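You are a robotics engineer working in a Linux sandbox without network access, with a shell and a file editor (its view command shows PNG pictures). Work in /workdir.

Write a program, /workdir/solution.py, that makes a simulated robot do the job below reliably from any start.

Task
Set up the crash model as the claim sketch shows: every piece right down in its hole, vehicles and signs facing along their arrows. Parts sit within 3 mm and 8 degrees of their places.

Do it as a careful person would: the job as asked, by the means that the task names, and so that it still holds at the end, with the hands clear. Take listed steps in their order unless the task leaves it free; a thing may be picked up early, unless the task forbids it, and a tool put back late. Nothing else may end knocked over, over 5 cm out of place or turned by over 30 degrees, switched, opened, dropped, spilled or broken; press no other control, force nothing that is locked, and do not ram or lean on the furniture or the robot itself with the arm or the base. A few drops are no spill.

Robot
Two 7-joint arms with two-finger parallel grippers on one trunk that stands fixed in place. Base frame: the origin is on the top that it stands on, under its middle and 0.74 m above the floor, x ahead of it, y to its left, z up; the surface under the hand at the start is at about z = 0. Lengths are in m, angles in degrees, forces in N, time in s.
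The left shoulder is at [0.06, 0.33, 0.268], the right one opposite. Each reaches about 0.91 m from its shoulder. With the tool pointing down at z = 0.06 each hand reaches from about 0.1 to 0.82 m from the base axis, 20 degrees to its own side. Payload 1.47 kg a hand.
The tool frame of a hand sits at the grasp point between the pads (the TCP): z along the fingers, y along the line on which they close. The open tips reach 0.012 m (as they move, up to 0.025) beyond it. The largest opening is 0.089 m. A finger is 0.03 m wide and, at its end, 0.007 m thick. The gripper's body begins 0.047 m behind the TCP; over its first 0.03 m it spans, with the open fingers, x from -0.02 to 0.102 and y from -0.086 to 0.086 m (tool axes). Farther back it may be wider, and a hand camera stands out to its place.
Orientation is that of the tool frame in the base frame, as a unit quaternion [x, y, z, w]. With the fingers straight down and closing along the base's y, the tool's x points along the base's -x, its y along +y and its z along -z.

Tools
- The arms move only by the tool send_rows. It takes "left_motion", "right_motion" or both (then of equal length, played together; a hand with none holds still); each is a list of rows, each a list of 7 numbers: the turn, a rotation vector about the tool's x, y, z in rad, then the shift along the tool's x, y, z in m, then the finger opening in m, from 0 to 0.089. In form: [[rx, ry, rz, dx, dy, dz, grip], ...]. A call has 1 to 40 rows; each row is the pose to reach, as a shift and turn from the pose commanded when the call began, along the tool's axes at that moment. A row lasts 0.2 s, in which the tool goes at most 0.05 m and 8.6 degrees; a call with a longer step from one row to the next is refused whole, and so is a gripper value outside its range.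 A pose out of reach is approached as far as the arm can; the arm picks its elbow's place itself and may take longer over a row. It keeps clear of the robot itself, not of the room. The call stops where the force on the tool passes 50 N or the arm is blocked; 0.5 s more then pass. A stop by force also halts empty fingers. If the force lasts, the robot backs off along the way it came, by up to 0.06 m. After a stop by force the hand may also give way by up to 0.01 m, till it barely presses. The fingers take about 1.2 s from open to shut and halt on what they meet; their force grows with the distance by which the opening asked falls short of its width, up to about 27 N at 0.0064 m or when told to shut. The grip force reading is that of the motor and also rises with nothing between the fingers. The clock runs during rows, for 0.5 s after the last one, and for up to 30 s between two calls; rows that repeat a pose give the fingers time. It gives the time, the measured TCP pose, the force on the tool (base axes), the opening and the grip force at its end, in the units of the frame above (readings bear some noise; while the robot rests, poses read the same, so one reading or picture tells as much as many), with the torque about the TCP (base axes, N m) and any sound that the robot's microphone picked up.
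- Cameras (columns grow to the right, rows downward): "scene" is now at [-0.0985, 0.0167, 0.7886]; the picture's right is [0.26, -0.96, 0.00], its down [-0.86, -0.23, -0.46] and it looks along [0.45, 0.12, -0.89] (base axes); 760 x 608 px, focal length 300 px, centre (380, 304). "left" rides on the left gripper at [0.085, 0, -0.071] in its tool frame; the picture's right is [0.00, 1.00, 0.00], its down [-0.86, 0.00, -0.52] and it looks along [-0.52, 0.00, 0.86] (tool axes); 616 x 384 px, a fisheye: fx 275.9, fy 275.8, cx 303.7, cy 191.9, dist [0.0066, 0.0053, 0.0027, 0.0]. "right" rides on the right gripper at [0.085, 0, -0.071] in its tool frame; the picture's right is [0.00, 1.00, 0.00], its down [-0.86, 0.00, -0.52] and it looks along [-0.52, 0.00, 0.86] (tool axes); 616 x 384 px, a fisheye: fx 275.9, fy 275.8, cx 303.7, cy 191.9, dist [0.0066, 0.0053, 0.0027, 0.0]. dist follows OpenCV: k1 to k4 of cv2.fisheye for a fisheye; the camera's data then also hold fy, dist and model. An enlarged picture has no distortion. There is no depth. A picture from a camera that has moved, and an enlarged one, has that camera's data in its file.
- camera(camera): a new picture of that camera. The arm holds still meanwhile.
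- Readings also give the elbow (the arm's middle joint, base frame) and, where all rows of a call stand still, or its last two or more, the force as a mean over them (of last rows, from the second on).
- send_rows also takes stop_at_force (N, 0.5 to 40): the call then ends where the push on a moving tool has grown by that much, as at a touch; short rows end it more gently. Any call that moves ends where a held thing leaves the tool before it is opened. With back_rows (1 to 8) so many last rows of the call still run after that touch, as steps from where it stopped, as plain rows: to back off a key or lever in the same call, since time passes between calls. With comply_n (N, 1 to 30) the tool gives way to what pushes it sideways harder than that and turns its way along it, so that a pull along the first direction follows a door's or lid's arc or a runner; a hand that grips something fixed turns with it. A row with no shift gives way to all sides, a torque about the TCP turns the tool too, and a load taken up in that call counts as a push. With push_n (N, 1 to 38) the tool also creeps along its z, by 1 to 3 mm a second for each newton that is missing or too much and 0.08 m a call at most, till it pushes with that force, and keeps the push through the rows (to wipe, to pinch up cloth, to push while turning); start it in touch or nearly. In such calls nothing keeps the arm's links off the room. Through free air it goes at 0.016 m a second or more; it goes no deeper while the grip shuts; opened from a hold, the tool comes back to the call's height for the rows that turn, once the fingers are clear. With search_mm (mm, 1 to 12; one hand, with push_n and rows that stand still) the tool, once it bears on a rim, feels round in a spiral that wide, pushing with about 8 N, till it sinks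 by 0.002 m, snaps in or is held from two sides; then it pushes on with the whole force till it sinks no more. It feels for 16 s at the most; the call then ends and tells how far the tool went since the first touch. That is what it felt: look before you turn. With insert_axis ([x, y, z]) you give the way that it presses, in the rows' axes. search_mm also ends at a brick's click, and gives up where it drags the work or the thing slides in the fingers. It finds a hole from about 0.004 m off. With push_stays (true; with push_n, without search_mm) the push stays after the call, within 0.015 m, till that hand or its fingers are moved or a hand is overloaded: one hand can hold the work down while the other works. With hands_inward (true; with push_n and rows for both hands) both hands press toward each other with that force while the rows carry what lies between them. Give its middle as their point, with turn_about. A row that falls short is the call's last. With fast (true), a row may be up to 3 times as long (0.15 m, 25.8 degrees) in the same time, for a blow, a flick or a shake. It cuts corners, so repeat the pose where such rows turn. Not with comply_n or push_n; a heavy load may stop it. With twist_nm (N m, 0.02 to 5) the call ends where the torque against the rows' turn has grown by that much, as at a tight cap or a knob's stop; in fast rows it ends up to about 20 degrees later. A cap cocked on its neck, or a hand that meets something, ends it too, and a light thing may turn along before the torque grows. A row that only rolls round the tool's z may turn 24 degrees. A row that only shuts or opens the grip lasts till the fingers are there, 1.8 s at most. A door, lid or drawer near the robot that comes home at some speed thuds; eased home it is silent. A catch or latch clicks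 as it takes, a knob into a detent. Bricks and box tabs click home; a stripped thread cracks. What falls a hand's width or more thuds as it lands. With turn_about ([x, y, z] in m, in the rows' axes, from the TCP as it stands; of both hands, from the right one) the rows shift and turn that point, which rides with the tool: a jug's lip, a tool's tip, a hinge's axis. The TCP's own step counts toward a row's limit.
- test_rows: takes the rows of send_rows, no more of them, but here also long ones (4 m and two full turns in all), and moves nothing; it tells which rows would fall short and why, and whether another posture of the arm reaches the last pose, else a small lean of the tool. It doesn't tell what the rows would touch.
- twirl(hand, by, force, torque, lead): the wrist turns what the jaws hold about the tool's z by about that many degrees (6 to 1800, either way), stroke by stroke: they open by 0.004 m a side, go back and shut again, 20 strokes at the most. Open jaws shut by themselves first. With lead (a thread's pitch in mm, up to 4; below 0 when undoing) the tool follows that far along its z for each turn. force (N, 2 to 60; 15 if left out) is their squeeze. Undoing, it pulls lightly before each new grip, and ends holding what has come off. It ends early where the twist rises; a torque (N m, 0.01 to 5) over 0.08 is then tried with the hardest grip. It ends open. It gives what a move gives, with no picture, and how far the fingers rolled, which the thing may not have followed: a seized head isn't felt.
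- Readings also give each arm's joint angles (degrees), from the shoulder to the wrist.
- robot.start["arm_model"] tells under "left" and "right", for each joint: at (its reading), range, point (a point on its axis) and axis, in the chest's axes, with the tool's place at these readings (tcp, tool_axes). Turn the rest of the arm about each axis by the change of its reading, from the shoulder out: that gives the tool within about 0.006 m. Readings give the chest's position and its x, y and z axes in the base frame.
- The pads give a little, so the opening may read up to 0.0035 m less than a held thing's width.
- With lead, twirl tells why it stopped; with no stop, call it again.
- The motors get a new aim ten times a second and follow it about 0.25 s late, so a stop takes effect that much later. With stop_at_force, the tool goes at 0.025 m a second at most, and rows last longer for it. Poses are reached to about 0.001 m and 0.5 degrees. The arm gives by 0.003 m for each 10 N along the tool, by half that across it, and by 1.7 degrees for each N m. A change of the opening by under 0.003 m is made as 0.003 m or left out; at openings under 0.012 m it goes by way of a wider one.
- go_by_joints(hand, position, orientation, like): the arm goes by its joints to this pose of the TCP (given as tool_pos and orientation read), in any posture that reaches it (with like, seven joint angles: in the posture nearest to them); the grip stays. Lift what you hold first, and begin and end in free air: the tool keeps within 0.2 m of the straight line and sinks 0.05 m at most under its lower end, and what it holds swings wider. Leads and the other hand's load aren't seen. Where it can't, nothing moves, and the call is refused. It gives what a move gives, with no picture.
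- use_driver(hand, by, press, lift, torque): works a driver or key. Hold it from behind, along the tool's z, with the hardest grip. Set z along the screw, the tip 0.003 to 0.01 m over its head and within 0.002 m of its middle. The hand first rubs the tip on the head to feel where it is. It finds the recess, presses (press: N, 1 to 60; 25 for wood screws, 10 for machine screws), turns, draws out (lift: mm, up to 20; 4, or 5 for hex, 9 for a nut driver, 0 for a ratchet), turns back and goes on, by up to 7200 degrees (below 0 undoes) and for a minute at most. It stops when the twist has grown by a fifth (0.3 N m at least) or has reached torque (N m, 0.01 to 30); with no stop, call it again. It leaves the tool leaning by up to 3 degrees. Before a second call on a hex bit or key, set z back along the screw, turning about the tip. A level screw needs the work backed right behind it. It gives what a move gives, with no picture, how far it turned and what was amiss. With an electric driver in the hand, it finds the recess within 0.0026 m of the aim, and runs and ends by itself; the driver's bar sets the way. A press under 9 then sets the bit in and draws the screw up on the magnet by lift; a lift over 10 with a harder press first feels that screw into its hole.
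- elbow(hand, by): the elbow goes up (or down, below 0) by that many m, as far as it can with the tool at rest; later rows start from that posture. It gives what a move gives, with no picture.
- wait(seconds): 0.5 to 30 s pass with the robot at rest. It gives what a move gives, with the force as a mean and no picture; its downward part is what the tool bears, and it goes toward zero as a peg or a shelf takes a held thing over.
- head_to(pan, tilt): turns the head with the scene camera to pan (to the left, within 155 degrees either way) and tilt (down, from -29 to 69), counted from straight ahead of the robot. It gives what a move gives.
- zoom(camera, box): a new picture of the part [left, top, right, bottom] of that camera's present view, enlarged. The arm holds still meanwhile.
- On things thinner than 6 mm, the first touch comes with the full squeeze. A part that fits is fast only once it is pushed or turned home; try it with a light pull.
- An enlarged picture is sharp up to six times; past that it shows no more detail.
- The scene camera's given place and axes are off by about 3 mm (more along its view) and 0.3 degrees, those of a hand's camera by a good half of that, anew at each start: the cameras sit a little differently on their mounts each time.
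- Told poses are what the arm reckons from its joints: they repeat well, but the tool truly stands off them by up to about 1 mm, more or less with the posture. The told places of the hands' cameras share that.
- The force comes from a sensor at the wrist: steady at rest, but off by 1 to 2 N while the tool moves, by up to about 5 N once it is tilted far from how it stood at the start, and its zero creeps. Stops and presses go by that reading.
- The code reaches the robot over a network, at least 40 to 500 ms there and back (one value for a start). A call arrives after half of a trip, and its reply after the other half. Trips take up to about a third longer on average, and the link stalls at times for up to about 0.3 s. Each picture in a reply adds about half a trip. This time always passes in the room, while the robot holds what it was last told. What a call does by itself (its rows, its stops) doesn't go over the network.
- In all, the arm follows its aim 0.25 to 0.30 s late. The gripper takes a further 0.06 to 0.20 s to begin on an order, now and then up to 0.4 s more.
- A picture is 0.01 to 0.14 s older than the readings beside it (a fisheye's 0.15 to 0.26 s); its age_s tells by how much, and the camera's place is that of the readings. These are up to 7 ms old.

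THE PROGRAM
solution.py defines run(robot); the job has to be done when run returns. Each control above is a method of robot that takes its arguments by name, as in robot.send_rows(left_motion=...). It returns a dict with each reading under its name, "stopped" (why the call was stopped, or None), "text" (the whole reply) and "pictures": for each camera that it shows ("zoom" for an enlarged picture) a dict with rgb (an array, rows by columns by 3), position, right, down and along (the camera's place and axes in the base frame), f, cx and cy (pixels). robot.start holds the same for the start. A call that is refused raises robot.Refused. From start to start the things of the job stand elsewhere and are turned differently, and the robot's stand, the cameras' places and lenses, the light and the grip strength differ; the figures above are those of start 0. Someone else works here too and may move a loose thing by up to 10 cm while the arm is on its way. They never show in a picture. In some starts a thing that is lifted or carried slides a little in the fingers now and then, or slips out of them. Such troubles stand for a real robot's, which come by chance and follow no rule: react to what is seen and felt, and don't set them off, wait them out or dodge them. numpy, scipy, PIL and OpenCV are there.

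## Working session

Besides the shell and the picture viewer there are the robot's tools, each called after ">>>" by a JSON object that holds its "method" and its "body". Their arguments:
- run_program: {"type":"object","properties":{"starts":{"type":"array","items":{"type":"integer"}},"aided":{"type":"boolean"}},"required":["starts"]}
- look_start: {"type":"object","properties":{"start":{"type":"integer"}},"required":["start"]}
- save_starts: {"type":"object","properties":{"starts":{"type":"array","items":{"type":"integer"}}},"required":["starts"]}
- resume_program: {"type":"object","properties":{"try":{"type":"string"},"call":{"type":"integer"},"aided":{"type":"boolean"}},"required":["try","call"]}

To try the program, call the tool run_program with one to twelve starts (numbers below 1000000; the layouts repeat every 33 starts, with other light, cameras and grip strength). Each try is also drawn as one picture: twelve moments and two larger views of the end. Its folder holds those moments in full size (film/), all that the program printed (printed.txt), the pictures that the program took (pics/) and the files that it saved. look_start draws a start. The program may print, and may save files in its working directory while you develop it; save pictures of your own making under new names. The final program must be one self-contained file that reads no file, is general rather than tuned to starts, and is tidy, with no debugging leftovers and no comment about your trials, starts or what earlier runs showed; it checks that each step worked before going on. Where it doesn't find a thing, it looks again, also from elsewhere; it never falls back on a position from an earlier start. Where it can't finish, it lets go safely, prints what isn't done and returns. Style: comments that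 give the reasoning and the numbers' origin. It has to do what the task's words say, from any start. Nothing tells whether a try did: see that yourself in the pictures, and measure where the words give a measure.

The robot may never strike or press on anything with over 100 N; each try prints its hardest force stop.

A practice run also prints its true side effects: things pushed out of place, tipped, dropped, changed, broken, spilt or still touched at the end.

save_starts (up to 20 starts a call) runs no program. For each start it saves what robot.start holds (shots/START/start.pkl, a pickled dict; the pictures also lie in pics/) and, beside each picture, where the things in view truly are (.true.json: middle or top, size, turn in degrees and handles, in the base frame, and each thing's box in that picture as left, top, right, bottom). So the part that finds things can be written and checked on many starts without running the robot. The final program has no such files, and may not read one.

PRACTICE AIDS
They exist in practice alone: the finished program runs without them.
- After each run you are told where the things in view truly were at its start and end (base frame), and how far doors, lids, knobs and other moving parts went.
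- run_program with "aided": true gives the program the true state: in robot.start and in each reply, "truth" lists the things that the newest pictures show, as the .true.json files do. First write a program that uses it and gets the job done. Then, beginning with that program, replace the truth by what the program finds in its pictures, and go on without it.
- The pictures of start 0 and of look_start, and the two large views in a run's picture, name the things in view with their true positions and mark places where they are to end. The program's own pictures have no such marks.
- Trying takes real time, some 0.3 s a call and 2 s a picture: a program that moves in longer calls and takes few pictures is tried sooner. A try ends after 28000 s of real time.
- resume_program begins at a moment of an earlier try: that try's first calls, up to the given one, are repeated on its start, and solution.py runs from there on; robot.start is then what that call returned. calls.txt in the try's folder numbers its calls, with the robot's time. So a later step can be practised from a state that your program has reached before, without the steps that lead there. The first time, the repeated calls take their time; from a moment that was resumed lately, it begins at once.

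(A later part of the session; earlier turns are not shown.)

```bash
cd /workdir; wc -l src/*.py solution.py; cat src/a_geom.py src/e_body.py
```

```text
   206 src/a_geom.py
   169 src/b_shapes.py
   266 src/c_vision.py
   130 src/d_find.py
   137 src/e_body.py
   351 src/f_world.py
   331 src/g_arm.py
   328 src/h_plan.py
   370 src/i_survey.py
   284 src/j_job.py
    14 src/z_run.py
  2612 solution.py
  5198 total
"""Sets up the crash model as the claim sketch shows it.

Every thing of the job is known by its shape, as a union of coloured convex solids. A thing is
found by its colours and then measured by its edges. The sketch is read for the hole and the
heading of each piece. Each piece is then looked at closely, taken with a grip that also suits
its hole, measured in the fingers together with the board, eased in, and checked.

Lengths are in m and angles in rad, except in the shapes, which are in mm.
"""
import re  #dbg
from contextlib import suppress
from functools import cached_property, lru_cache, partial
from itertools import islice, product

import cv2
import numpy as np
from scipy.ndimage import gaussian_filter
from scipy.optimize import linear_sum_assignment
from scipy.spatial import ConvexHull
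from scipy.spatial.transform import Rotation

cv2.setNumThreads(1)

MM = 0.001
DEG = np.pi / 180
X, Y, Z = np.eye(3)


# ---------------------------------------------------------------- poses

def turn(vector):
    """Rotation matrix of a rotation vector (or of many)."""
    return Rotation.from_rotvec(vector).as_matrix()


def turn_of(matrix):
    """Rotation vector of a rotation matrix (or of many)."""
    return Rotation.from_matrix(matrix).as_rotvec()


def pose(rotation=np.eye(3), position=(0, 0, 0)):
    """4 x 4 pose; stacks of rotations or positions give a stack of poses."""
    rotation, position = np.asarray(rotation, float), np.asarray(position, float)
    T = np.zeros(np.broadcast_shapes(rotation.shape[:-2], position.shape[:-1]) + (4, 4))
    T[..., :3, :3], T[..., :3, 3], T[..., 3, 3] = rotation, position, 1
    return T


def inverse(T):
    back = np.swapaxes(T[..., :3, :3], -1, -2)
    return pose(back, -(back @ T[..., :3, 3:])[..., 0])


def carry(T, points):
    """Points given in the frame T, in the frame that T is given in."""
    points = np.asarray(points, float)
    shift = T[..., :3, 3] if points.ndim == 1 else T[..., None, :3, 3]
    return points @ np.swapaxes(T[..., :3, :3], -1, -2) + shift


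def shifted(T, shift):
    return pose(T[..., :3, :3], T[..., :3, 3] + shift)


def nudged(T, step, centre):
    """T turned by step[3:] about the point `centre`, then shifted by step[:3]."""
    R = turn(step[..., 3:])
    return pose(R @ T[:3, :3], R @ (T[:3, 3] - centre) + centre + step[..., :3])


def norm(v):
    return np.linalg.norm(v, axis=-1)


def unit(v):
    v = np.asarray(v, float)
    return v / np.maximum(norm(v), 1e-12)[..., None]


def angle_between(A, B):
    """Angle of the turn from pose (or rotation) A to B."""
    trace = (A[..., :3, :3] * B[..., :3, :3]).sum((-1, -2))
    return np.arccos(np.clip((trace - 1) / 2, -1, 1))


def yaw_of(T):
    return np.arctan2(T[1, 0], T[0, 0])


def frame_along(z):
    """Some rotation whose z axis is z."""
    x = unit(np.cross(X if abs(z[0]) < 0.9 else Y, z))
    return np.column_stack([x, np.cross(z, x), z])


def sphere(count):
    """Evenly spread directions (a Fibonacci spiral)."""
    k = np.arange(count) + 0.5
    z, around = 1 - 2 * k / count, k * np.pi * (3 - 5 ** 0.5)
    return np.column_stack([np.sqrt(1 - z * z) * np.cos(around), np.sqrt(1 - z * z) * np.sin(around), z])


def grid(*axes):
    return np.stack(np.meshgrid(*axes, indexing="ij"), -1).reshape(-1, len(axes))


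# ---------------------------------------------------------------- shapes

DIRECTIONS = sphere(200)


class Solid:
    """The convex hull of some points (mm), in one colour."""

    def __init__(self, colour, points):
        self.colour = COLOUR_INDEX[colour]
        self.hull = ConvexHull(np.asarray(points, float) * MM)
        self.corners = self.hull.points[self.hull.vertices]
        _, distinct = np.unique(np.round(self.hull.equations, 5) + 0.0, axis=0, return_index=True)
        self.planes = self.hull.equations[distinct].astype(np.float32)

    def enter(self, origin, rays):
        """How far along each ray the solid is entered; inf where it is missed."""
        normals = self.planes[:, :3]
        outside = normals @ np.atleast_2d(origin).astype(np.float32).T + self.planes[:, 3:]
        closing = -normals @ np.atleast_2d(rays).astype(np.float32).T
        closing[np.abs(closing) < 1e-9] = -1e-9
        t = outside / closing
        near = np.where(closing > 0, t, 0).max(0)
        far = np.where(closing < 0, t, np.inf).min(0)
        return np.where(near < far, near, np.inf)

    def edge_points(self, pitch):
        """Rows of: point on an edge, the edge's direction, the normals of its two faces."""
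        hull, rows = self.hull, []
        normals = hull.equations[:, :3]
        for face, k in product(range(len(normals)), range(3)):
            other = hull.neighbors[face, k]
            if other > face and normals[face] @ normals[other] < 0.99999:
                a, b = hull.points[np.delete(hull.simplices[face], k)]
                count = int(norm(b - a) / pitch + 0.6)
                rest = [*unit(b - a), *normals[face], *normals[other]]
                rows += [[*(a + (b - a) * (i + 0.5) / count), *rest] for i in range(count)]
        return np.array(rows).reshape(-1, 12)


class Shape:
    """A rigid thing: a list of (colour, points), and the spacing (mm) at which edges are read."""

    def __init__(self, parts, pitch=1.0):
        self.solids = [Solid(*part) for part in parts]
        self.pitch = pitch * MM
        self.colours = np.array([solid.colour for solid in self.solids] + [UNKNOWN])
        corners = np.vstack([solid.corners for solid in self.solids])
        self.corners = corners[ConvexHull(corners).vertices]
        self.centre = (corners.min(0) + corners.max(0)) / 2
        self.radius = norm(self.corners - self.centre).max()
        self.aspects = {}

    def cast(self, origin, rays):
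        """Distance to the first solid along each ray, and its index (-1: none)."""
        t = np.array([solid.enter(origin, rays) for solid in self.solids])
        nearest = t.min(0)
        return nearest, np.where(np.isfinite(nearest), t.argmin(0), -1)

    @cached_property
    def edges(self):
        rows = [solid.edge_points(self.pitch) for solid in self.solids]
        return np.vstack(rows), np.repeat(np.arange(len(rows)), [len(r) for r in rows])

    def aspect(self, index, count=120):
        """What shows from DIRECTIONS[index]: evenly spread points, their colours, the whole area."""
        if index not in self.aspects:
            frame = frame_along(DIRECTIONS[index])
            flat = self.corners @ frame
            low, high = flat.min(0), flat.max(0)
            k = np.arange(5 * count)[:, None]
            spread = (0.5 + k * [0.7548777, 0.5698403]) % 1        # the R2 low-discrepancy sequence
            start = np.column_stack([low[:2] + spread * (high - low)[:2], np.full(len(k), high[2] + MM)]) @ frame.T
            t, which = self.cast(start, -DIRECTIONS[index])
            hits = np.flatnonzero(which >= 0)
            area = np.prod((high - low)[:2]) * len(hits) / len(k)
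            hits = np.resize(hits, count)
            self.aspects[index] = start[hits] - t[hits, None] * DIRECTIONS[index], self.colours[which[hits]], area
        return self.aspects[index]


def box(xs, ys, zs):
    return grid(xs, ys, zs)


def prism(outline, ys):
    """An outline in x and z, drawn out along y."""
    return np.array([(x, y, z) for x, z in outline for y in ys], float)


def lathe(*rings, sides=20):
    """A round part about z from (radius, height) pairs."""
    around = (np.arange(sides) + 0.5) * 2 * np.pi / sides
    return np.array([(r * np.cos(a), r * np.sin(a), z) for r, z in rings for a in around])


def bevelled(points, by):
    low, high = points.min(0), points.max(0)
    core = (low + high) / 2 + (points - (low + high) / 2) * (1 - 2 * by / (high - low))
    return np.vstack([core + sign * by * axis for axis in (X, Y, Z) for sign in (1, -1)])


# ---------------------------------------------------------------- the robot's body

SIDES = {"left": 1, "right": -1}
# Links and joint ranges of the arms, as robot.start["arm_model"] tells them.
UPPER_ARM, FOREARM, HAND = np.array([[0.0525, 0, 0.293], [-0.0775, 0, 0.3425], [-0.076, 0, 0.2468]])
JOINT_LOW = np.radians([-175, -116, -175, -3, -175, -95, -175])
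JOINT_HIGH = np.radians([175, 118, 175, 181, 175, 178, 175])
CAMERA = pose(np.column_stack([Y, unit([-0.856, 0, -0.517]), unit([-0.517, 0, 0.856])]), (0.085, 0, -0.071))
FULLY_OPEN = 0.0889


def shoulder(hand):
    return np.array([0.06, 0.33 * SIDES[hand], 0.268])


def about(axis, angles):
    return turn(np.multiply.outer(angles, axis))


def forward(hand, q):
    """Tool poses for rows of joint angles, and the balls (centres, radii) that enclose the arm's links."""
    s, q = -SIDES[hand], np.asarray(q).T
    R2 = about(Z, s * q[0]) @ about(Y, q[1])
    R3 = R2 @ about(Z, s * q[2])
    R4 = R3 @ about(Y, q[3])
    R6 = R4 @ about(Z, s * q[4]) @ about(Y, q[5])
    elbow = shoulder(hand) + R3 @ UPPER_ARM
    wrist = elbow + R4 @ FOREARM
    tool = pose(R6 @ about(Z, s * q[6] + np.pi), wrist + R6 @ HAND)
    balls = [shoulder(hand) + R2 @ Z * d for d in (0.08, 0.14, 0.2)] + [elbow]
    balls += [elbow + R4 @ (FOREARM[0], 0, d) for d in np.arange(0.04, 0.31, 0.05)] + [wrist]
    balls += [carry(tool, -Z * d) for d in (0.27, 0.235, 0.2, 0.165)]
    return tool, np.stack(balls, -2)


# Radii of these balls: upper arm, elbow, forearm, wrist, and the hand's shank.
LINK_RADII = np.array([0.075] * 3 + [0.085] + [0.055] * 6 + [0.07] + [0.045] * 4)
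BEYOND_ELBOW = np.s_[4:]


def arm_postures(hand, T):
    """All joint angles that reach a tool pose, with the last joint in steps of 3 degrees.

    That joint fixes the wrist's place, its distance the elbow's bend, and the wrist's cross axis,
    which stands square to the forearm, the plane of the arm.
    """
    s = -SIDES[hand]
    q7 = np.radians(np.arange(-171, 172, 3))
    R6 = T[:3, :3] @ about(Z, -s * q7 - np.pi)
    span = T[:3, 3] - R6 @ HAND - shoulder(hand)
    bend = (norm(span) ** 2 - UPPER_ARM @ UPPER_ARM - FOREARM @ FOREARM) / (2 * norm(UPPER_ARM) * norm(FOREARM))
    q4 = np.arccos(np.clip(bend, -1, 1)) + np.arctan2(*UPPER_ARM[::2]) - np.arctan2(*FOREARM[::2])
    E = about(Y, q4)
    own, line, cross_axis = unit(UPPER_ARM + E @ FOREARM), unit(span), R6[:, :, 1]
    own_side = np.cross(Y, own)
    along = (cross_axis * line).sum(1)
    square = cross_axis - along[:, None] * line
    cosine = -(E[:, :, 2] * own).sum(1) * along / ((E[:, :, 2] * own_side).sum(1) * norm(square) + 1e-12)
    possible = (np.abs(bend) < 0.98) & (np.abs(cosine) < 1)
    found = []
    for swing, lean in product((1, -1), repeat=2):
        sine = swing * np.sqrt(np.maximum(1 - cosine ** 2, 0))
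        side = cosine[:, None] * unit(square) + sine[:, None] * np.cross(line, unit(square))
        R3 = np.stack([side, np.cross(line, side), line], 2) @ np.stack([own_side, 0 * own + Y, own], 1)
        M = np.swapaxes(R3 @ E, 1, 2) @ R6
        found.append(np.column_stack([
            s * np.arctan2(lean * R3[:, 1, 2], lean * R3[:, 0, 2]), lean * np.arccos(np.clip(R3[:, 2, 2], -1, 1)),
            s * np.arctan2(lean * R3[:, 2, 1], -lean * R3[:, 2, 0]), q4,
            s * np.arctan2(-M[:, 0, 1], M[:, 1, 1]), np.arctan2(-M[:, 2, 0], M[:, 2, 2]), q7])[possible])
    q = np.vstack(found)
    return q[((q > JOINT_LOW + 6 * DEG) & (q < JOINT_HIGH - 6 * DEG)).all(1)]


def fingertip(opening):
    """How far the tips reach beyond the TCP: the fingers swing on 55 mm links."""
    return np.sqrt(0.055 ** 2 - (0.035465 - (FULLY_OPEN - opening) / 2) ** 2) - 0.03004


PAD_WIDTH, PAD_LENGTH, PAD_CORNER = 30 * MM, 39 * MM, 4 * MM


def finger_parts(opening):
    """Pads first, then their links (mm, tool frame), as measured from pictures."""
    y, tip = opening / 2 / MM, fingertip(opening) / MM
    pad = np.vstack([lathe((4, 0), sides=12)[:, :2] + (x, tip - 4) for x in (-11, 11)] + [grid((-15, 15), (tip - 39,))])

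    def link(half, *joints):
        discs = np.vstack([lathe((r, 0), sides=8)[:, :2] + (at_y, at_z) for at_y, at_z, r in joints])
        return prism(discs, (-half, half))[:, [1, 0, 2]]

    root, knee, knuckle = (y + 11, tip - 46, 8), (y + 25, tip - 61, 7), (0.73 * y + 47, tip - 80, 7)
    finger = [prism(pad, (y, y + 7)), box((-8, 8), (y + 7, y + 13), (tip - 48, tip - 10)), link(8, root, knee),
              link(7, knee, knuckle), link(14, root, (20, -72, 8)), link(7, knuckle, (35, -85, 8))]
    return [("black", part * (1, side, 1)) for part in finger for side in (1, -1)]


HAND_PARTS = [("white", np.vstack([box((-22, 22), (-50, 50), (-47,)), box((-33, 33), (-50, 50), (-110,)), lathe((38, -150))])),
              ("black", box((-55, -30), (-15, 15), (-120, -80))), ("black", box((70, 102), (-22, 22), (-100, -65))),
              ("black", np.vstack([box((30, 40), (-15, 15), (-130, -115)), box((80, 90), (-15, 15), (-105, -90))]))]


@lru_cache(None)
def gripper_shape(opening_mm, with_camera):
    return Shape(finger_parts(opening_mm * MM) + HAND_PARTS[:4 if with_camera else 1])


@lru_cache(None)
def gripper_balls(opening_mm, fine):
    """Points on the gripper's edges and faces (or just its corners), and the room that each is to have."""
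    points, room = [], []
    for k, solid in enumerate(gripper_shape(opening_mm, True).solids):
        pitch, margin = (4 * MM, 0) if k < 4 else (9 * MM, 2 * MM) if k < 12 else (11 * MM, 6 * MM)
        skin = solid.corners
        if fine:
            inner = grid(*(np.linspace(a, b, int((b - a) / pitch) + 2) for a, b in zip(skin.min(0), skin.max(0))))
            depth = (inner @ solid.planes[:, :3].T + solid.planes[:, 3]).max(1)
            skin = np.vstack([skin, solid.edge_points(pitch)[:, :3], inner[(depth < 1e-5) & (depth > -pitch / 2)]])
        skin = skin[np.unique(np.round(skin / (0.6 * pitch if k > 1 else MM)), axis=0, return_index=True)[1]]
        points.append(skin)
        room.append(np.full(len(skin), margin))
    return np.vstack(points), np.concatenate(room)


def arm_shape(balls):
    """The arm's links as white solids, for what they hide in a picture."""
    skins = (balls[:, None] + 1.1 * LINK_RADII[:, None, None] * sphere(20)) / MM
    return Shape([("white", skins[list(link)].reshape(-1, 3)) for link in ((0, 2), (2, 3), (3, 4), (4, 9), (10, 11), (11, 14))])


# The arms' pedestals and the head's mast, which leans back to the scene camera.
PEDESTALS = [("white", lathe(*rings) + (60, y, 0)) for y in (330, -330)
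             for rings in (((64, 0), (64, 12)), ((47, 0), (47, 170)), ((75, 170), (85, 270), (60, 335)))]
MAST = [("grey", lathe((56, 0), (56, 12))), ("black", box((-35, 65), (-32, 32), (0, 90))),
        ("grey", np.vstack([box((-30, 30), (-25, 25), (60,)), box((-170, -110), (-25, 25), (680,))]))]
TRUNK = Shape(PEDESTALS + MAST)
```

```bash
cd /workdir; cat src/f_world.py
```

```text
# ---------------------------------------------------------------- what stands where

# The pieces, step by step as the leaflet lists them.
STEPS = [("car", "pickup"), ("van", "bus"), ("marker", "hydrant", "barrel", "barrel"),
         ("stop sign", "stop sign", "speed sign", "school sign"), ("tree", "tree", "lamp")]
KIT = [kind for step in STEPS for kind in step]


class Thing:
    """A shape with its pose, which is None while the thing is lost."""

    def __init__(self, kind, shape, T=None):
        self.kind, self.shape, self.T = kind, shape, T
        self.measured = False       # by a hand camera, from close by, leaving no doubt of kind and heading
        self.place = None           # the Place that it has been checked to sit in
        self.moves, self.failures = 0, 0

    @property
    def centre(self):
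        return carry(self.T, self.shape.centre)

    def lose(self):
        self.T, self.measured, self.place = None, False, None


class Place:
    """A piece's pose in a hole of a slab or, with no slab, on level ground. `kind` is what the sketch wants there."""

    def __init__(self, slab, local, kind=None):
        self.slab, self.local, self.kind = slab, local, kind
        self.drawn = self       # the sketch's own place, of which this may be another heading

    @property
    def T(self):
        return self.slab.T @ self.local if self.slab else self.local

    def headings(self, any_way):
        places = [Place(self.slab, self.local @ quarter, self.kind) for quarter in QUARTER_TURNS[:4 if any_way else 1]]
        for place in places:
            place.drawn = self
        return places


def holes_of(slab):
    return HOLE_POSES if slab.kind == "board" else pose(position=HOLDER_HOLES * MM)


class Block:
    """An obstacle: a box with its upright edges rounded by `disc`, grown all round by `ball`."""

    def __init__(self, T, half, disc=0.0, ball=0.0):
        self.T, self.half, self.disc, self.ball = T, np.array(half, float), disc, ball
        extent = np.abs(T[:3, :3]) @ self.half + ball
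        self.bounds = np.concatenate([T[:3, 3] - extent, -T[:3, 3] - extent])

    def distance(self, points):
        """From points, given as three rows."""
        local = np.float32(self.T[:3, :3].T) @ points - np.float32(self.T[:3, 3] @ self.T[:3, :3])[:, None]
        x, y, z = np.abs(local) - np.float32(self.half - (self.disc, self.disc, 0))[:, None]
        side = np.sqrt(np.maximum(x, 0) ** 2 + np.maximum(y, 0) ** 2) + np.minimum(np.maximum(x, y), 0) - np.float32(self.disc)
        outside = np.sqrt(np.maximum(side, 0) ** 2 + np.maximum(z, 0) ** 2)
        return outside + np.minimum(np.maximum(side, z), 0) - np.float32(self.ball)


def rod(a, b, radius):
    a, b = np.asarray(a, float), np.asarray(b, float)
    return Block(pose(frame_along(unit(b - a)), (a + b) / 2), (0, 0, norm(b - a) / 2), ball=radius)


@lru_cache(None)
def blocks_of(shape):
    """A thing's first three solids and its largest ones, each as a box or a cylinder."""
    if shape in (SKETCH, LEAFLET):
        return [Block(SHEET @ pose(position=(0, 0.148, -0.05)), (0.21, 0.15, 0.05))]
    blocks = []
    for k, solid in enumerate(shape.solids):
        low, high = solid.corners.min(0), solid.corners.max(0)
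        half = (high - low) / 2
        if half.min() > MM and (k < 3 or (len(shape.solids) < 8 and solid.hull.volume > 2e-7)):
            radius = norm((solid.corners - (low + high) / 2)[:, :2]).max()
            is_disc = radius < 1.05 * half[:2].min()
            blocks.append(Block(pose(position=(low + high) / 2), half, half[:2].min() * is_disc))
    return blocks


def clearance(blocks, points, radii=0.0, enough=0.03):
    """Least distance (up to `enough`) from each set of balls (..., n, 3) to some obstacles."""
    least = np.full(points.shape[:-2], enough)
    if not points.size or not blocks:
        return least
    sets = np.ascontiguousarray(points.reshape(-1, *points.shape[-2:]).T, np.float32)
    radii = np.broadcast_to(radii, points.shape[-2])[:, None]
    reach = np.vstack([sets.max(2), -sets.min(2)]) + radii.T + enough
    near = (np.array([block.bounds for block in blocks])[:, :, None] < reach).all(1)        # only these can matter
    for k in np.flatnonzero(near.any(1)):
        distance = blocks[k].distance(sets[:, near[k]].reshape(3, -1)).reshape(-1, sets.shape[2])
        least = np.minimum(least, (distance - radii[near[k]]).min(0).reshape(least.shape))
    return least


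TRUNK_BLOCKS = [Block(pose(position=(0, 0, 0.006)), (0.056, 0.056, 0.006), 0.056),
                Block(pose(position=(0.015, 0, 0.045)), (0.05, 0.032, 0.045)), rod((0, 0, 0.06), (-0.14, 0, 0.68), 0.04)]
for _hand in SIDES:
    TRUNK_BLOCKS += [Block(pose(position=shoulder(_hand) * (1, 1, 0) + Z * z), (r, r, h), r)
                     for r, z, h in ((0.064, 0.006, 0.006), (0.05, 0.09, 0.09), (0.08, 0.25, 0.08))]
    TRUNK_BLOCKS.append(Block(pose(position=(-0.005, shoulder(_hand)[1], 0.04)), (0.03, 0.03, 0.04)))        # its plugs


class World:
    def __init__(self):
        self.board = Thing("board", BOARD)
        self.holders = [Thing("holder", HOLDER), Thing("holder", HOLDER)]
        self.sketch, self.leaflet = Thing("sketch", SKETCH), Thing("leaflet", LEAFLET)
        self.pieces = [Thing(kind, SHAPES[kind]) for kind in KIT]
        self.places = []
        self.middle = 0.0       # y of the desk's middle

    def known(self, but=()):
        things = [self.board, *self.holders, self.sketch, self.leaflet, *self.pieces]
        return [thing for thing in things if thing.T is not None and thing not in but]

    def slabs(self):
        return [slab for slab in (self.board, *self.holders) if slab.T is not None]

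    def ground(self, but=None):
        return Ground([(slab.shape, slab.T) for slab in self.slabs() if slab is not but])

    def slab_under(self, point):
        return next((slab for slab in self.slabs() if Ground([(slab.shape, slab.T)]).height(point[None])[0] > 0), None)

    def free_places(self, kind):
        taken = [piece.place for piece in self.pieces]
        return [place for place in self.places if place.kind == kind and place not in taken]

    def on_desk(self, points):
        """Which points are over the part of the desk that lies before the stands."""
        inside = (points[:, 0] > -0.05) & (points[:, 0] < 0.64) & (np.abs(points[:, 1] - self.middle) < 0.62)
        inside &= clearance(TRUNK_BLOCKS, points[:, None]) > 4 * MM
        for stand in (self.sketch, self.leaflet):
            if stand.T is not None:
                local = carry(inverse(stand.T), points)
                inside &= (np.abs(local[:, 0]) > 0.225) | (local[:, 1] < 0.55 * local[:, 2])
        return inside

    def obstacles(self, but=()):
        """The things on the desk, the desk, the counter to its right, and what stands behind it."""
        edge = self.middle - 0.6
        room = [((0, 0, -1), (2, 2, 1)), ((1.8, 0, 0), (1, 2, 1)), ((0, edge - 1, 0), (2, 1, 0.17)),
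                ((0, edge - 1.08, 0), (2, 1, 0.36))]
        return [Block(pose(position=middle), half) for middle, half in room] + self.blocks(self.known(but))

    def blocks(self, things, but=None):
        """Things as obstacles; a piece not yet seen from close by is given 3 mm more."""
        return [Block(thing.T @ part.T, part.half, part.disc, 3 * MM * (thing in self.pieces and not thing.measured))
                for thing in things if thing.T is not None and thing is not but for part in blocks_of(thing.shape)]

    def shift(self, slab, T):
        """Gives a slab a new pose; what stands on it goes along."""
        for piece in self.pieces:
            if piece.T is not None and self.slab_under(piece.centre) is slab:
                piece.T = T @ inverse(slab.T) @ piece.T
        slab.T = T


def flat_pose(thing, x, y, yaw):
    height = {"board": BOARD_TOP, "holder": HOLDER_TOP}.get(thing.kind, 0.0)
    return pose(about(Z, yaw), np.stack(np.broadcast_arrays(x, y, height), -1))


def fit_flat(view, thing, T, reaches, doubt=0.02):
    """Fits the board, a holder or a stand, which all stand level, to its edges."""
    level = flat_pose(thing, *T[:2, 3], yaw_of(T))
    prior = stiffness([doubt, doubt, doubt / 10], [0.3 * DEG, 0.3 * DEG, doubt / 0.25])
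    return fit_edges(thing.shape, T, view, prior, reaches, level)


def find_flat(view, thing, ground):
    """Searches the free desk for the board, a holder or a stand; gives a pose and its edge share."""
    shape = LEAFLET_AND_DESK if thing.kind == "leaflet" else thing.shape
    if thing.kind in ("board", "holder"):
        xs, yaws = np.arange(0.1, 0.55, 0.025), np.arange(0, 360, 10)
    else:        # a stand faces the robot from the back of the desk
        xs, yaws = np.arange(0.36, 0.7, 0.02), np.arange(-120, -59, 6)
    poses = flat_pose(thing, *grid(xs, np.arange(-0.7, 0.71, 0.025), yaws * DEG).T)
    pixels, _ = view.project(poses[:, :3, 3])
    in_view = (np.abs(pixels / view.size - 0.5) < 0.7).all(1)
    poses = poses[in_view & (ground.height(poses[:, :3, 3], -0.06 * (thing.kind == "holder")) == 0)]
    if not len(poses):
        return None, 0.0
    px = MM * view.f / np.median(norm(poses[:, :3, 3] - view.origin))

    def score(poses, mm):
        if thing.kind == "holder":
            return view.holder_score(poses, 3 * mm * MM)
        return view.colour_score(shape, poses, round(mm * px))

    scores, fits = score(poses, 6), []
    for _ in range(6):
        T = poses[np.argmax(scores)]
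        scores[(norm(poses[:, :3, 3] - T[:3, 3]) < 0.04) & (angle_between(poses, T) < 20 * DEG)] = -np.inf
        T, _ = climb(partial(score, mm=2), shape, T, [0.012, 0.012, 0], [0, 0, 4 * DEG], rounds=4)
        T, share = fit_flat(view, thing, T, [int(np.clip(mm * px, 3, 24)) for mm in (14, 8, 4, 2)])
        fits.append((share ** 2 * score(T[None], 2)[0], T, share))
    return max(fits, key=lambda fit: fit[0])[1:]


def colour_cast(view, board_pose):
    """Gains that even out a camera's colour cast and brightness, from the board's greys; None if too few show."""
    points = grid(np.arange(-175, 176, 5.0), np.arange(-130, 131, 5.0), (0,)) * MM
    paint = BOARD.colours[BOARD.cast(points + Z * 0.01, -Z)[1]]
    seen, shows = view.sample(carry(board_pose, points))
    usable = shows & np.isin(paint, [COLOUR_INDEX[name] for name in ("road", "paving", "white")]) & (seen.max(1) < 235)
    if usable.sum() < 100:
        return None
    ratios = np.log(np.array(list(COLOURS.values()))[paint[usable]] / (seen[usable] + 1))
    brightness = np.percentile(ratios.mean(1), 65)        # glare brightens a part of the board
    return np.exp(np.median(ratios - ratios.mean(1, keepdims=True), 0) + np.clip(brightness, -0.25, 0.25))


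def read_sketch(view, T, board):
    """The places that the sketch shows, or None if any symbol or arrow is in doubt.

    Each symbol is tried on each hole in each heading. Its merit is by how much it matches the
    picture better than the bare map does; the kit is then matched to the holes as a whole.
    """
    palette, plain = np.array(list(COLOURS.values()), float), Shape(printed(street_map(*MAP_COLOURS)))

    def bare(points):
        return palette[np.minimum(plain.colours[plain.cast(points + Z * 0.01, -Z)[1]], UNKNOWN - 1)]

    everywhere = grid(np.arange(-175, 176, 5.0), np.arange(-130, 131, 5.0), (0,)) * MM
    seen, shows = view.sample(carry(T @ MAP, everywhere))
    if shows.mean() < 0.9:
        return None
    gain = np.median(bare(everywhere)[shows] / (seen[shows] + 1), 0)
    merits, matches = {}, {}
    for kind in set(KIT):
        points, colours = symbol(kind)
        on_map = carry(HOLE_POSES[:, None] @ QUARTER_TURNS, points).reshape(-1, 3)
        seen = gain * np.vstack([view.sample(carry(T @ MAP, part))[0] for part in np.array_split(on_map, 10)])
        drawn = np.minimum(norm(seen.reshape(len(HOLES), 4, -1, 3) - palette[colours]), 90)
        blank = np.minimum(norm(seen - bare(on_map)), 90).reshape(drawn.shape)
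        merits[kind], matches[kind] = (blank - drawn).sum(2), (drawn < 60).mean(2)
    places = []
    for k, hole in zip(*linear_sum_assignment([merits[kind].max(1) for kind in KIT], maximize=True)):
        kind = KIT[k]
        order = np.argsort(-merits[kind][hole])
        lead = merits[kind][hole, order[0]] - merits[kind][hole, order[1]]
        log("read", kind, HOLES[hole], order[0], "match %.2f lead %.0f" % (matches[kind][hole, order[0]], lead))  #dbg
        if matches[kind][hole, order[0]] < 0.5 or (not is_round(kind) and lead < 1500):        # an arrow's head gives 5000
            return None
        places.append(Place(board, HOLE_POSES[hole] @ QUARTER_TURNS[order[0]], kind))
    return places


def printed_side(view, T):
    """1 if a sign's lettering is where this pose has it, -1 if it is on the other side, 0 if that doesn't show."""
    towards = unit(carry(inverse(T), view.origin) - Z * 52 * MM)[0]
    face = grid((2.6 * np.sign(towards),), np.arange(-7, 7.1, 0.5), np.arange(48, 56.1, 0.5)) * MM
    colours, shows = view.sample(carry(T, face))
    if abs(towards) < 0.25 or shows.mean() < 0.9:
        return 0
    brightness, plane = np.log(colours[:, 1] + 12), np.column_stack([face[:, 1:], np.ones(len(face))])
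    rough = np.std(brightness - plane @ np.linalg.lstsq(plane, brightness, rcond=None)[0])
    view.rough = rough  #dbg
    return int(np.sign(towards)) * (int(rough > 0.06) - int(rough < 0.035))        # grain alone gives about 0.015


class Sighting:
    """A pose in which a kind of piece may show in a view, fitted to the edges there."""

    def __init__(self, view, kind, ground, T):
        self.view, self.kind = view, kind
        self.T, self.share = settle(view, kind, ground, T)
        self.plain = kind not in SIGNS        # whether the view leaves no doubt which way it faces
        if kind in SIGNS:
            front = printed_side(view, self.T)
            self.plain = front != 0
            if front < 0:
                self.T, self.share = settle(view, kind, ground, self.T @ HALF_TURN)
        self.centre = carry(self.T, SHAPES[kind].centre)
        self.gap = ground.gap_below(SHAPES[kind])(self.T)[0]
        self.weigh()

    def weigh(self):
        """Trust runs from 0 to 1: the edges must fit, the colours agree, and the piece rest on something.

        Of two rivals for the same pixels, the one that explains more of them has the higher merit.
        """
        evidence, area = evidence_for(self.view, self.kind, self.T)
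        colours = np.clip(0.2 + 0.7 * evidence + 3 * max(self.share - 0.7, 0), 0, 1)        # glare spoils colours, not edges
        self.trust = self.share * colours / (1 + (self.gap / (9 * MM)) ** 4)
        self.merit = self.trust ** 2 * max(evidence + 0.5, 0.1) * area


def drawn_to_colours(view, kind, T, shift=4 * MM, spin=6 * DEG):
    """A pose moved to where the piece's colours are; they reach farther than its edges do."""
    px = view.f / norm(T[:3, 3] - view.origin)
    for scale in (1, 0.4):
        score = partial(view.colour_score, SHAPES[kind], blur=round(0.35 * shift * scale * px))
        T = climb(score, SHAPES[kind], T, scale * shift * np.array([1, 1, 0.2]), scale * spin)[0]
    return T


def polished(sighting, ground):
    """Tries again from near a sighting that fits only in part, as when windows are matched one too far along."""
    view, kind = sighting.view, sighting.kind
    for _ in range(3):
        if not 0.25 < sighting.share < 0.8:
            break
        steps = [step * MM * X for step in (-10, -4, 4, 10) * (kind in VEHICLES)] + [0 * X]
        starts = [drawn_to_colours(view, kind, sighting.T)] + [sighting.T @ pose(position=step) for step in steps]
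        best = max((Sighting(view, kind, ground, T) for T in starts), key=lambda other: other.merit)
        if best.merit < 1.05 * sighting.merit:
            break
        sighting = best
    return sighting


def with_rivals(sighting, ground):
    """A sighting and, for a vehicle or a sign seen edge on, the half-turned poses that have much the same outline."""
    kind, rivals = sighting.kind, []
    if not sighting.plain:
        rivals.append(Sighting(sighting.view, kind, ground, sighting.T @ HALF_TURN))
    if kind in VEHICLES and sighting.trust > 0.25:
        for axis in sighting.T[:3, :3].T:
            T = nudged(sighting.T, np.concatenate([0 * axis, np.pi * axis]), sighting.centre)
            rivals.append(Sighting(sighting.view, kind, ground, shifted(T, -Z * ground.gap_below(SHAPES[kind])(T)[0])))
        rivals.append(polished(max(rivals, key=lambda rival: rival.merit), ground))
    return [polished(sighting, ground) if sighting.trust > 0.25 else sighting, *rivals]


def sightings(view, kind, ground, allowed, any_way=False, count=4):
    found = []
    for pixel in peaks(view, kind, allowed, count):
        options = guesses(view, kind, ground, pixel, any_way, 5 if any_way else 4)
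        fitted = [Sighting(view, kind, ground, T) for T, score in options
                  if score > 0.5 * options[0][1] and evidence_for(view, kind, T)[0] > 0.25]
        if fitted:
            found += with_rivals(max(fitted, key=lambda sighting: sighting.merit), ground) + fitted
    return [sighting for sighting in found if allowed(sighting.centre[None])[0]]


def evidence_for(view, kind, T):
    """The mean colour evidence over the area within a piece's outline (what is hidden gives none), and that area."""
    shape = SHAPES[kind]
    centre = carry(T, shape.centre)
    area = shape.aspect(int(np.argmax(DIRECTIONS @ (T[:3, :3].T @ (view.origin - centre)))))[2]
    return view.colour_score(shape, T[None])[0] / (area * (view.f / view.project(centre)[1]) ** 2), area
```

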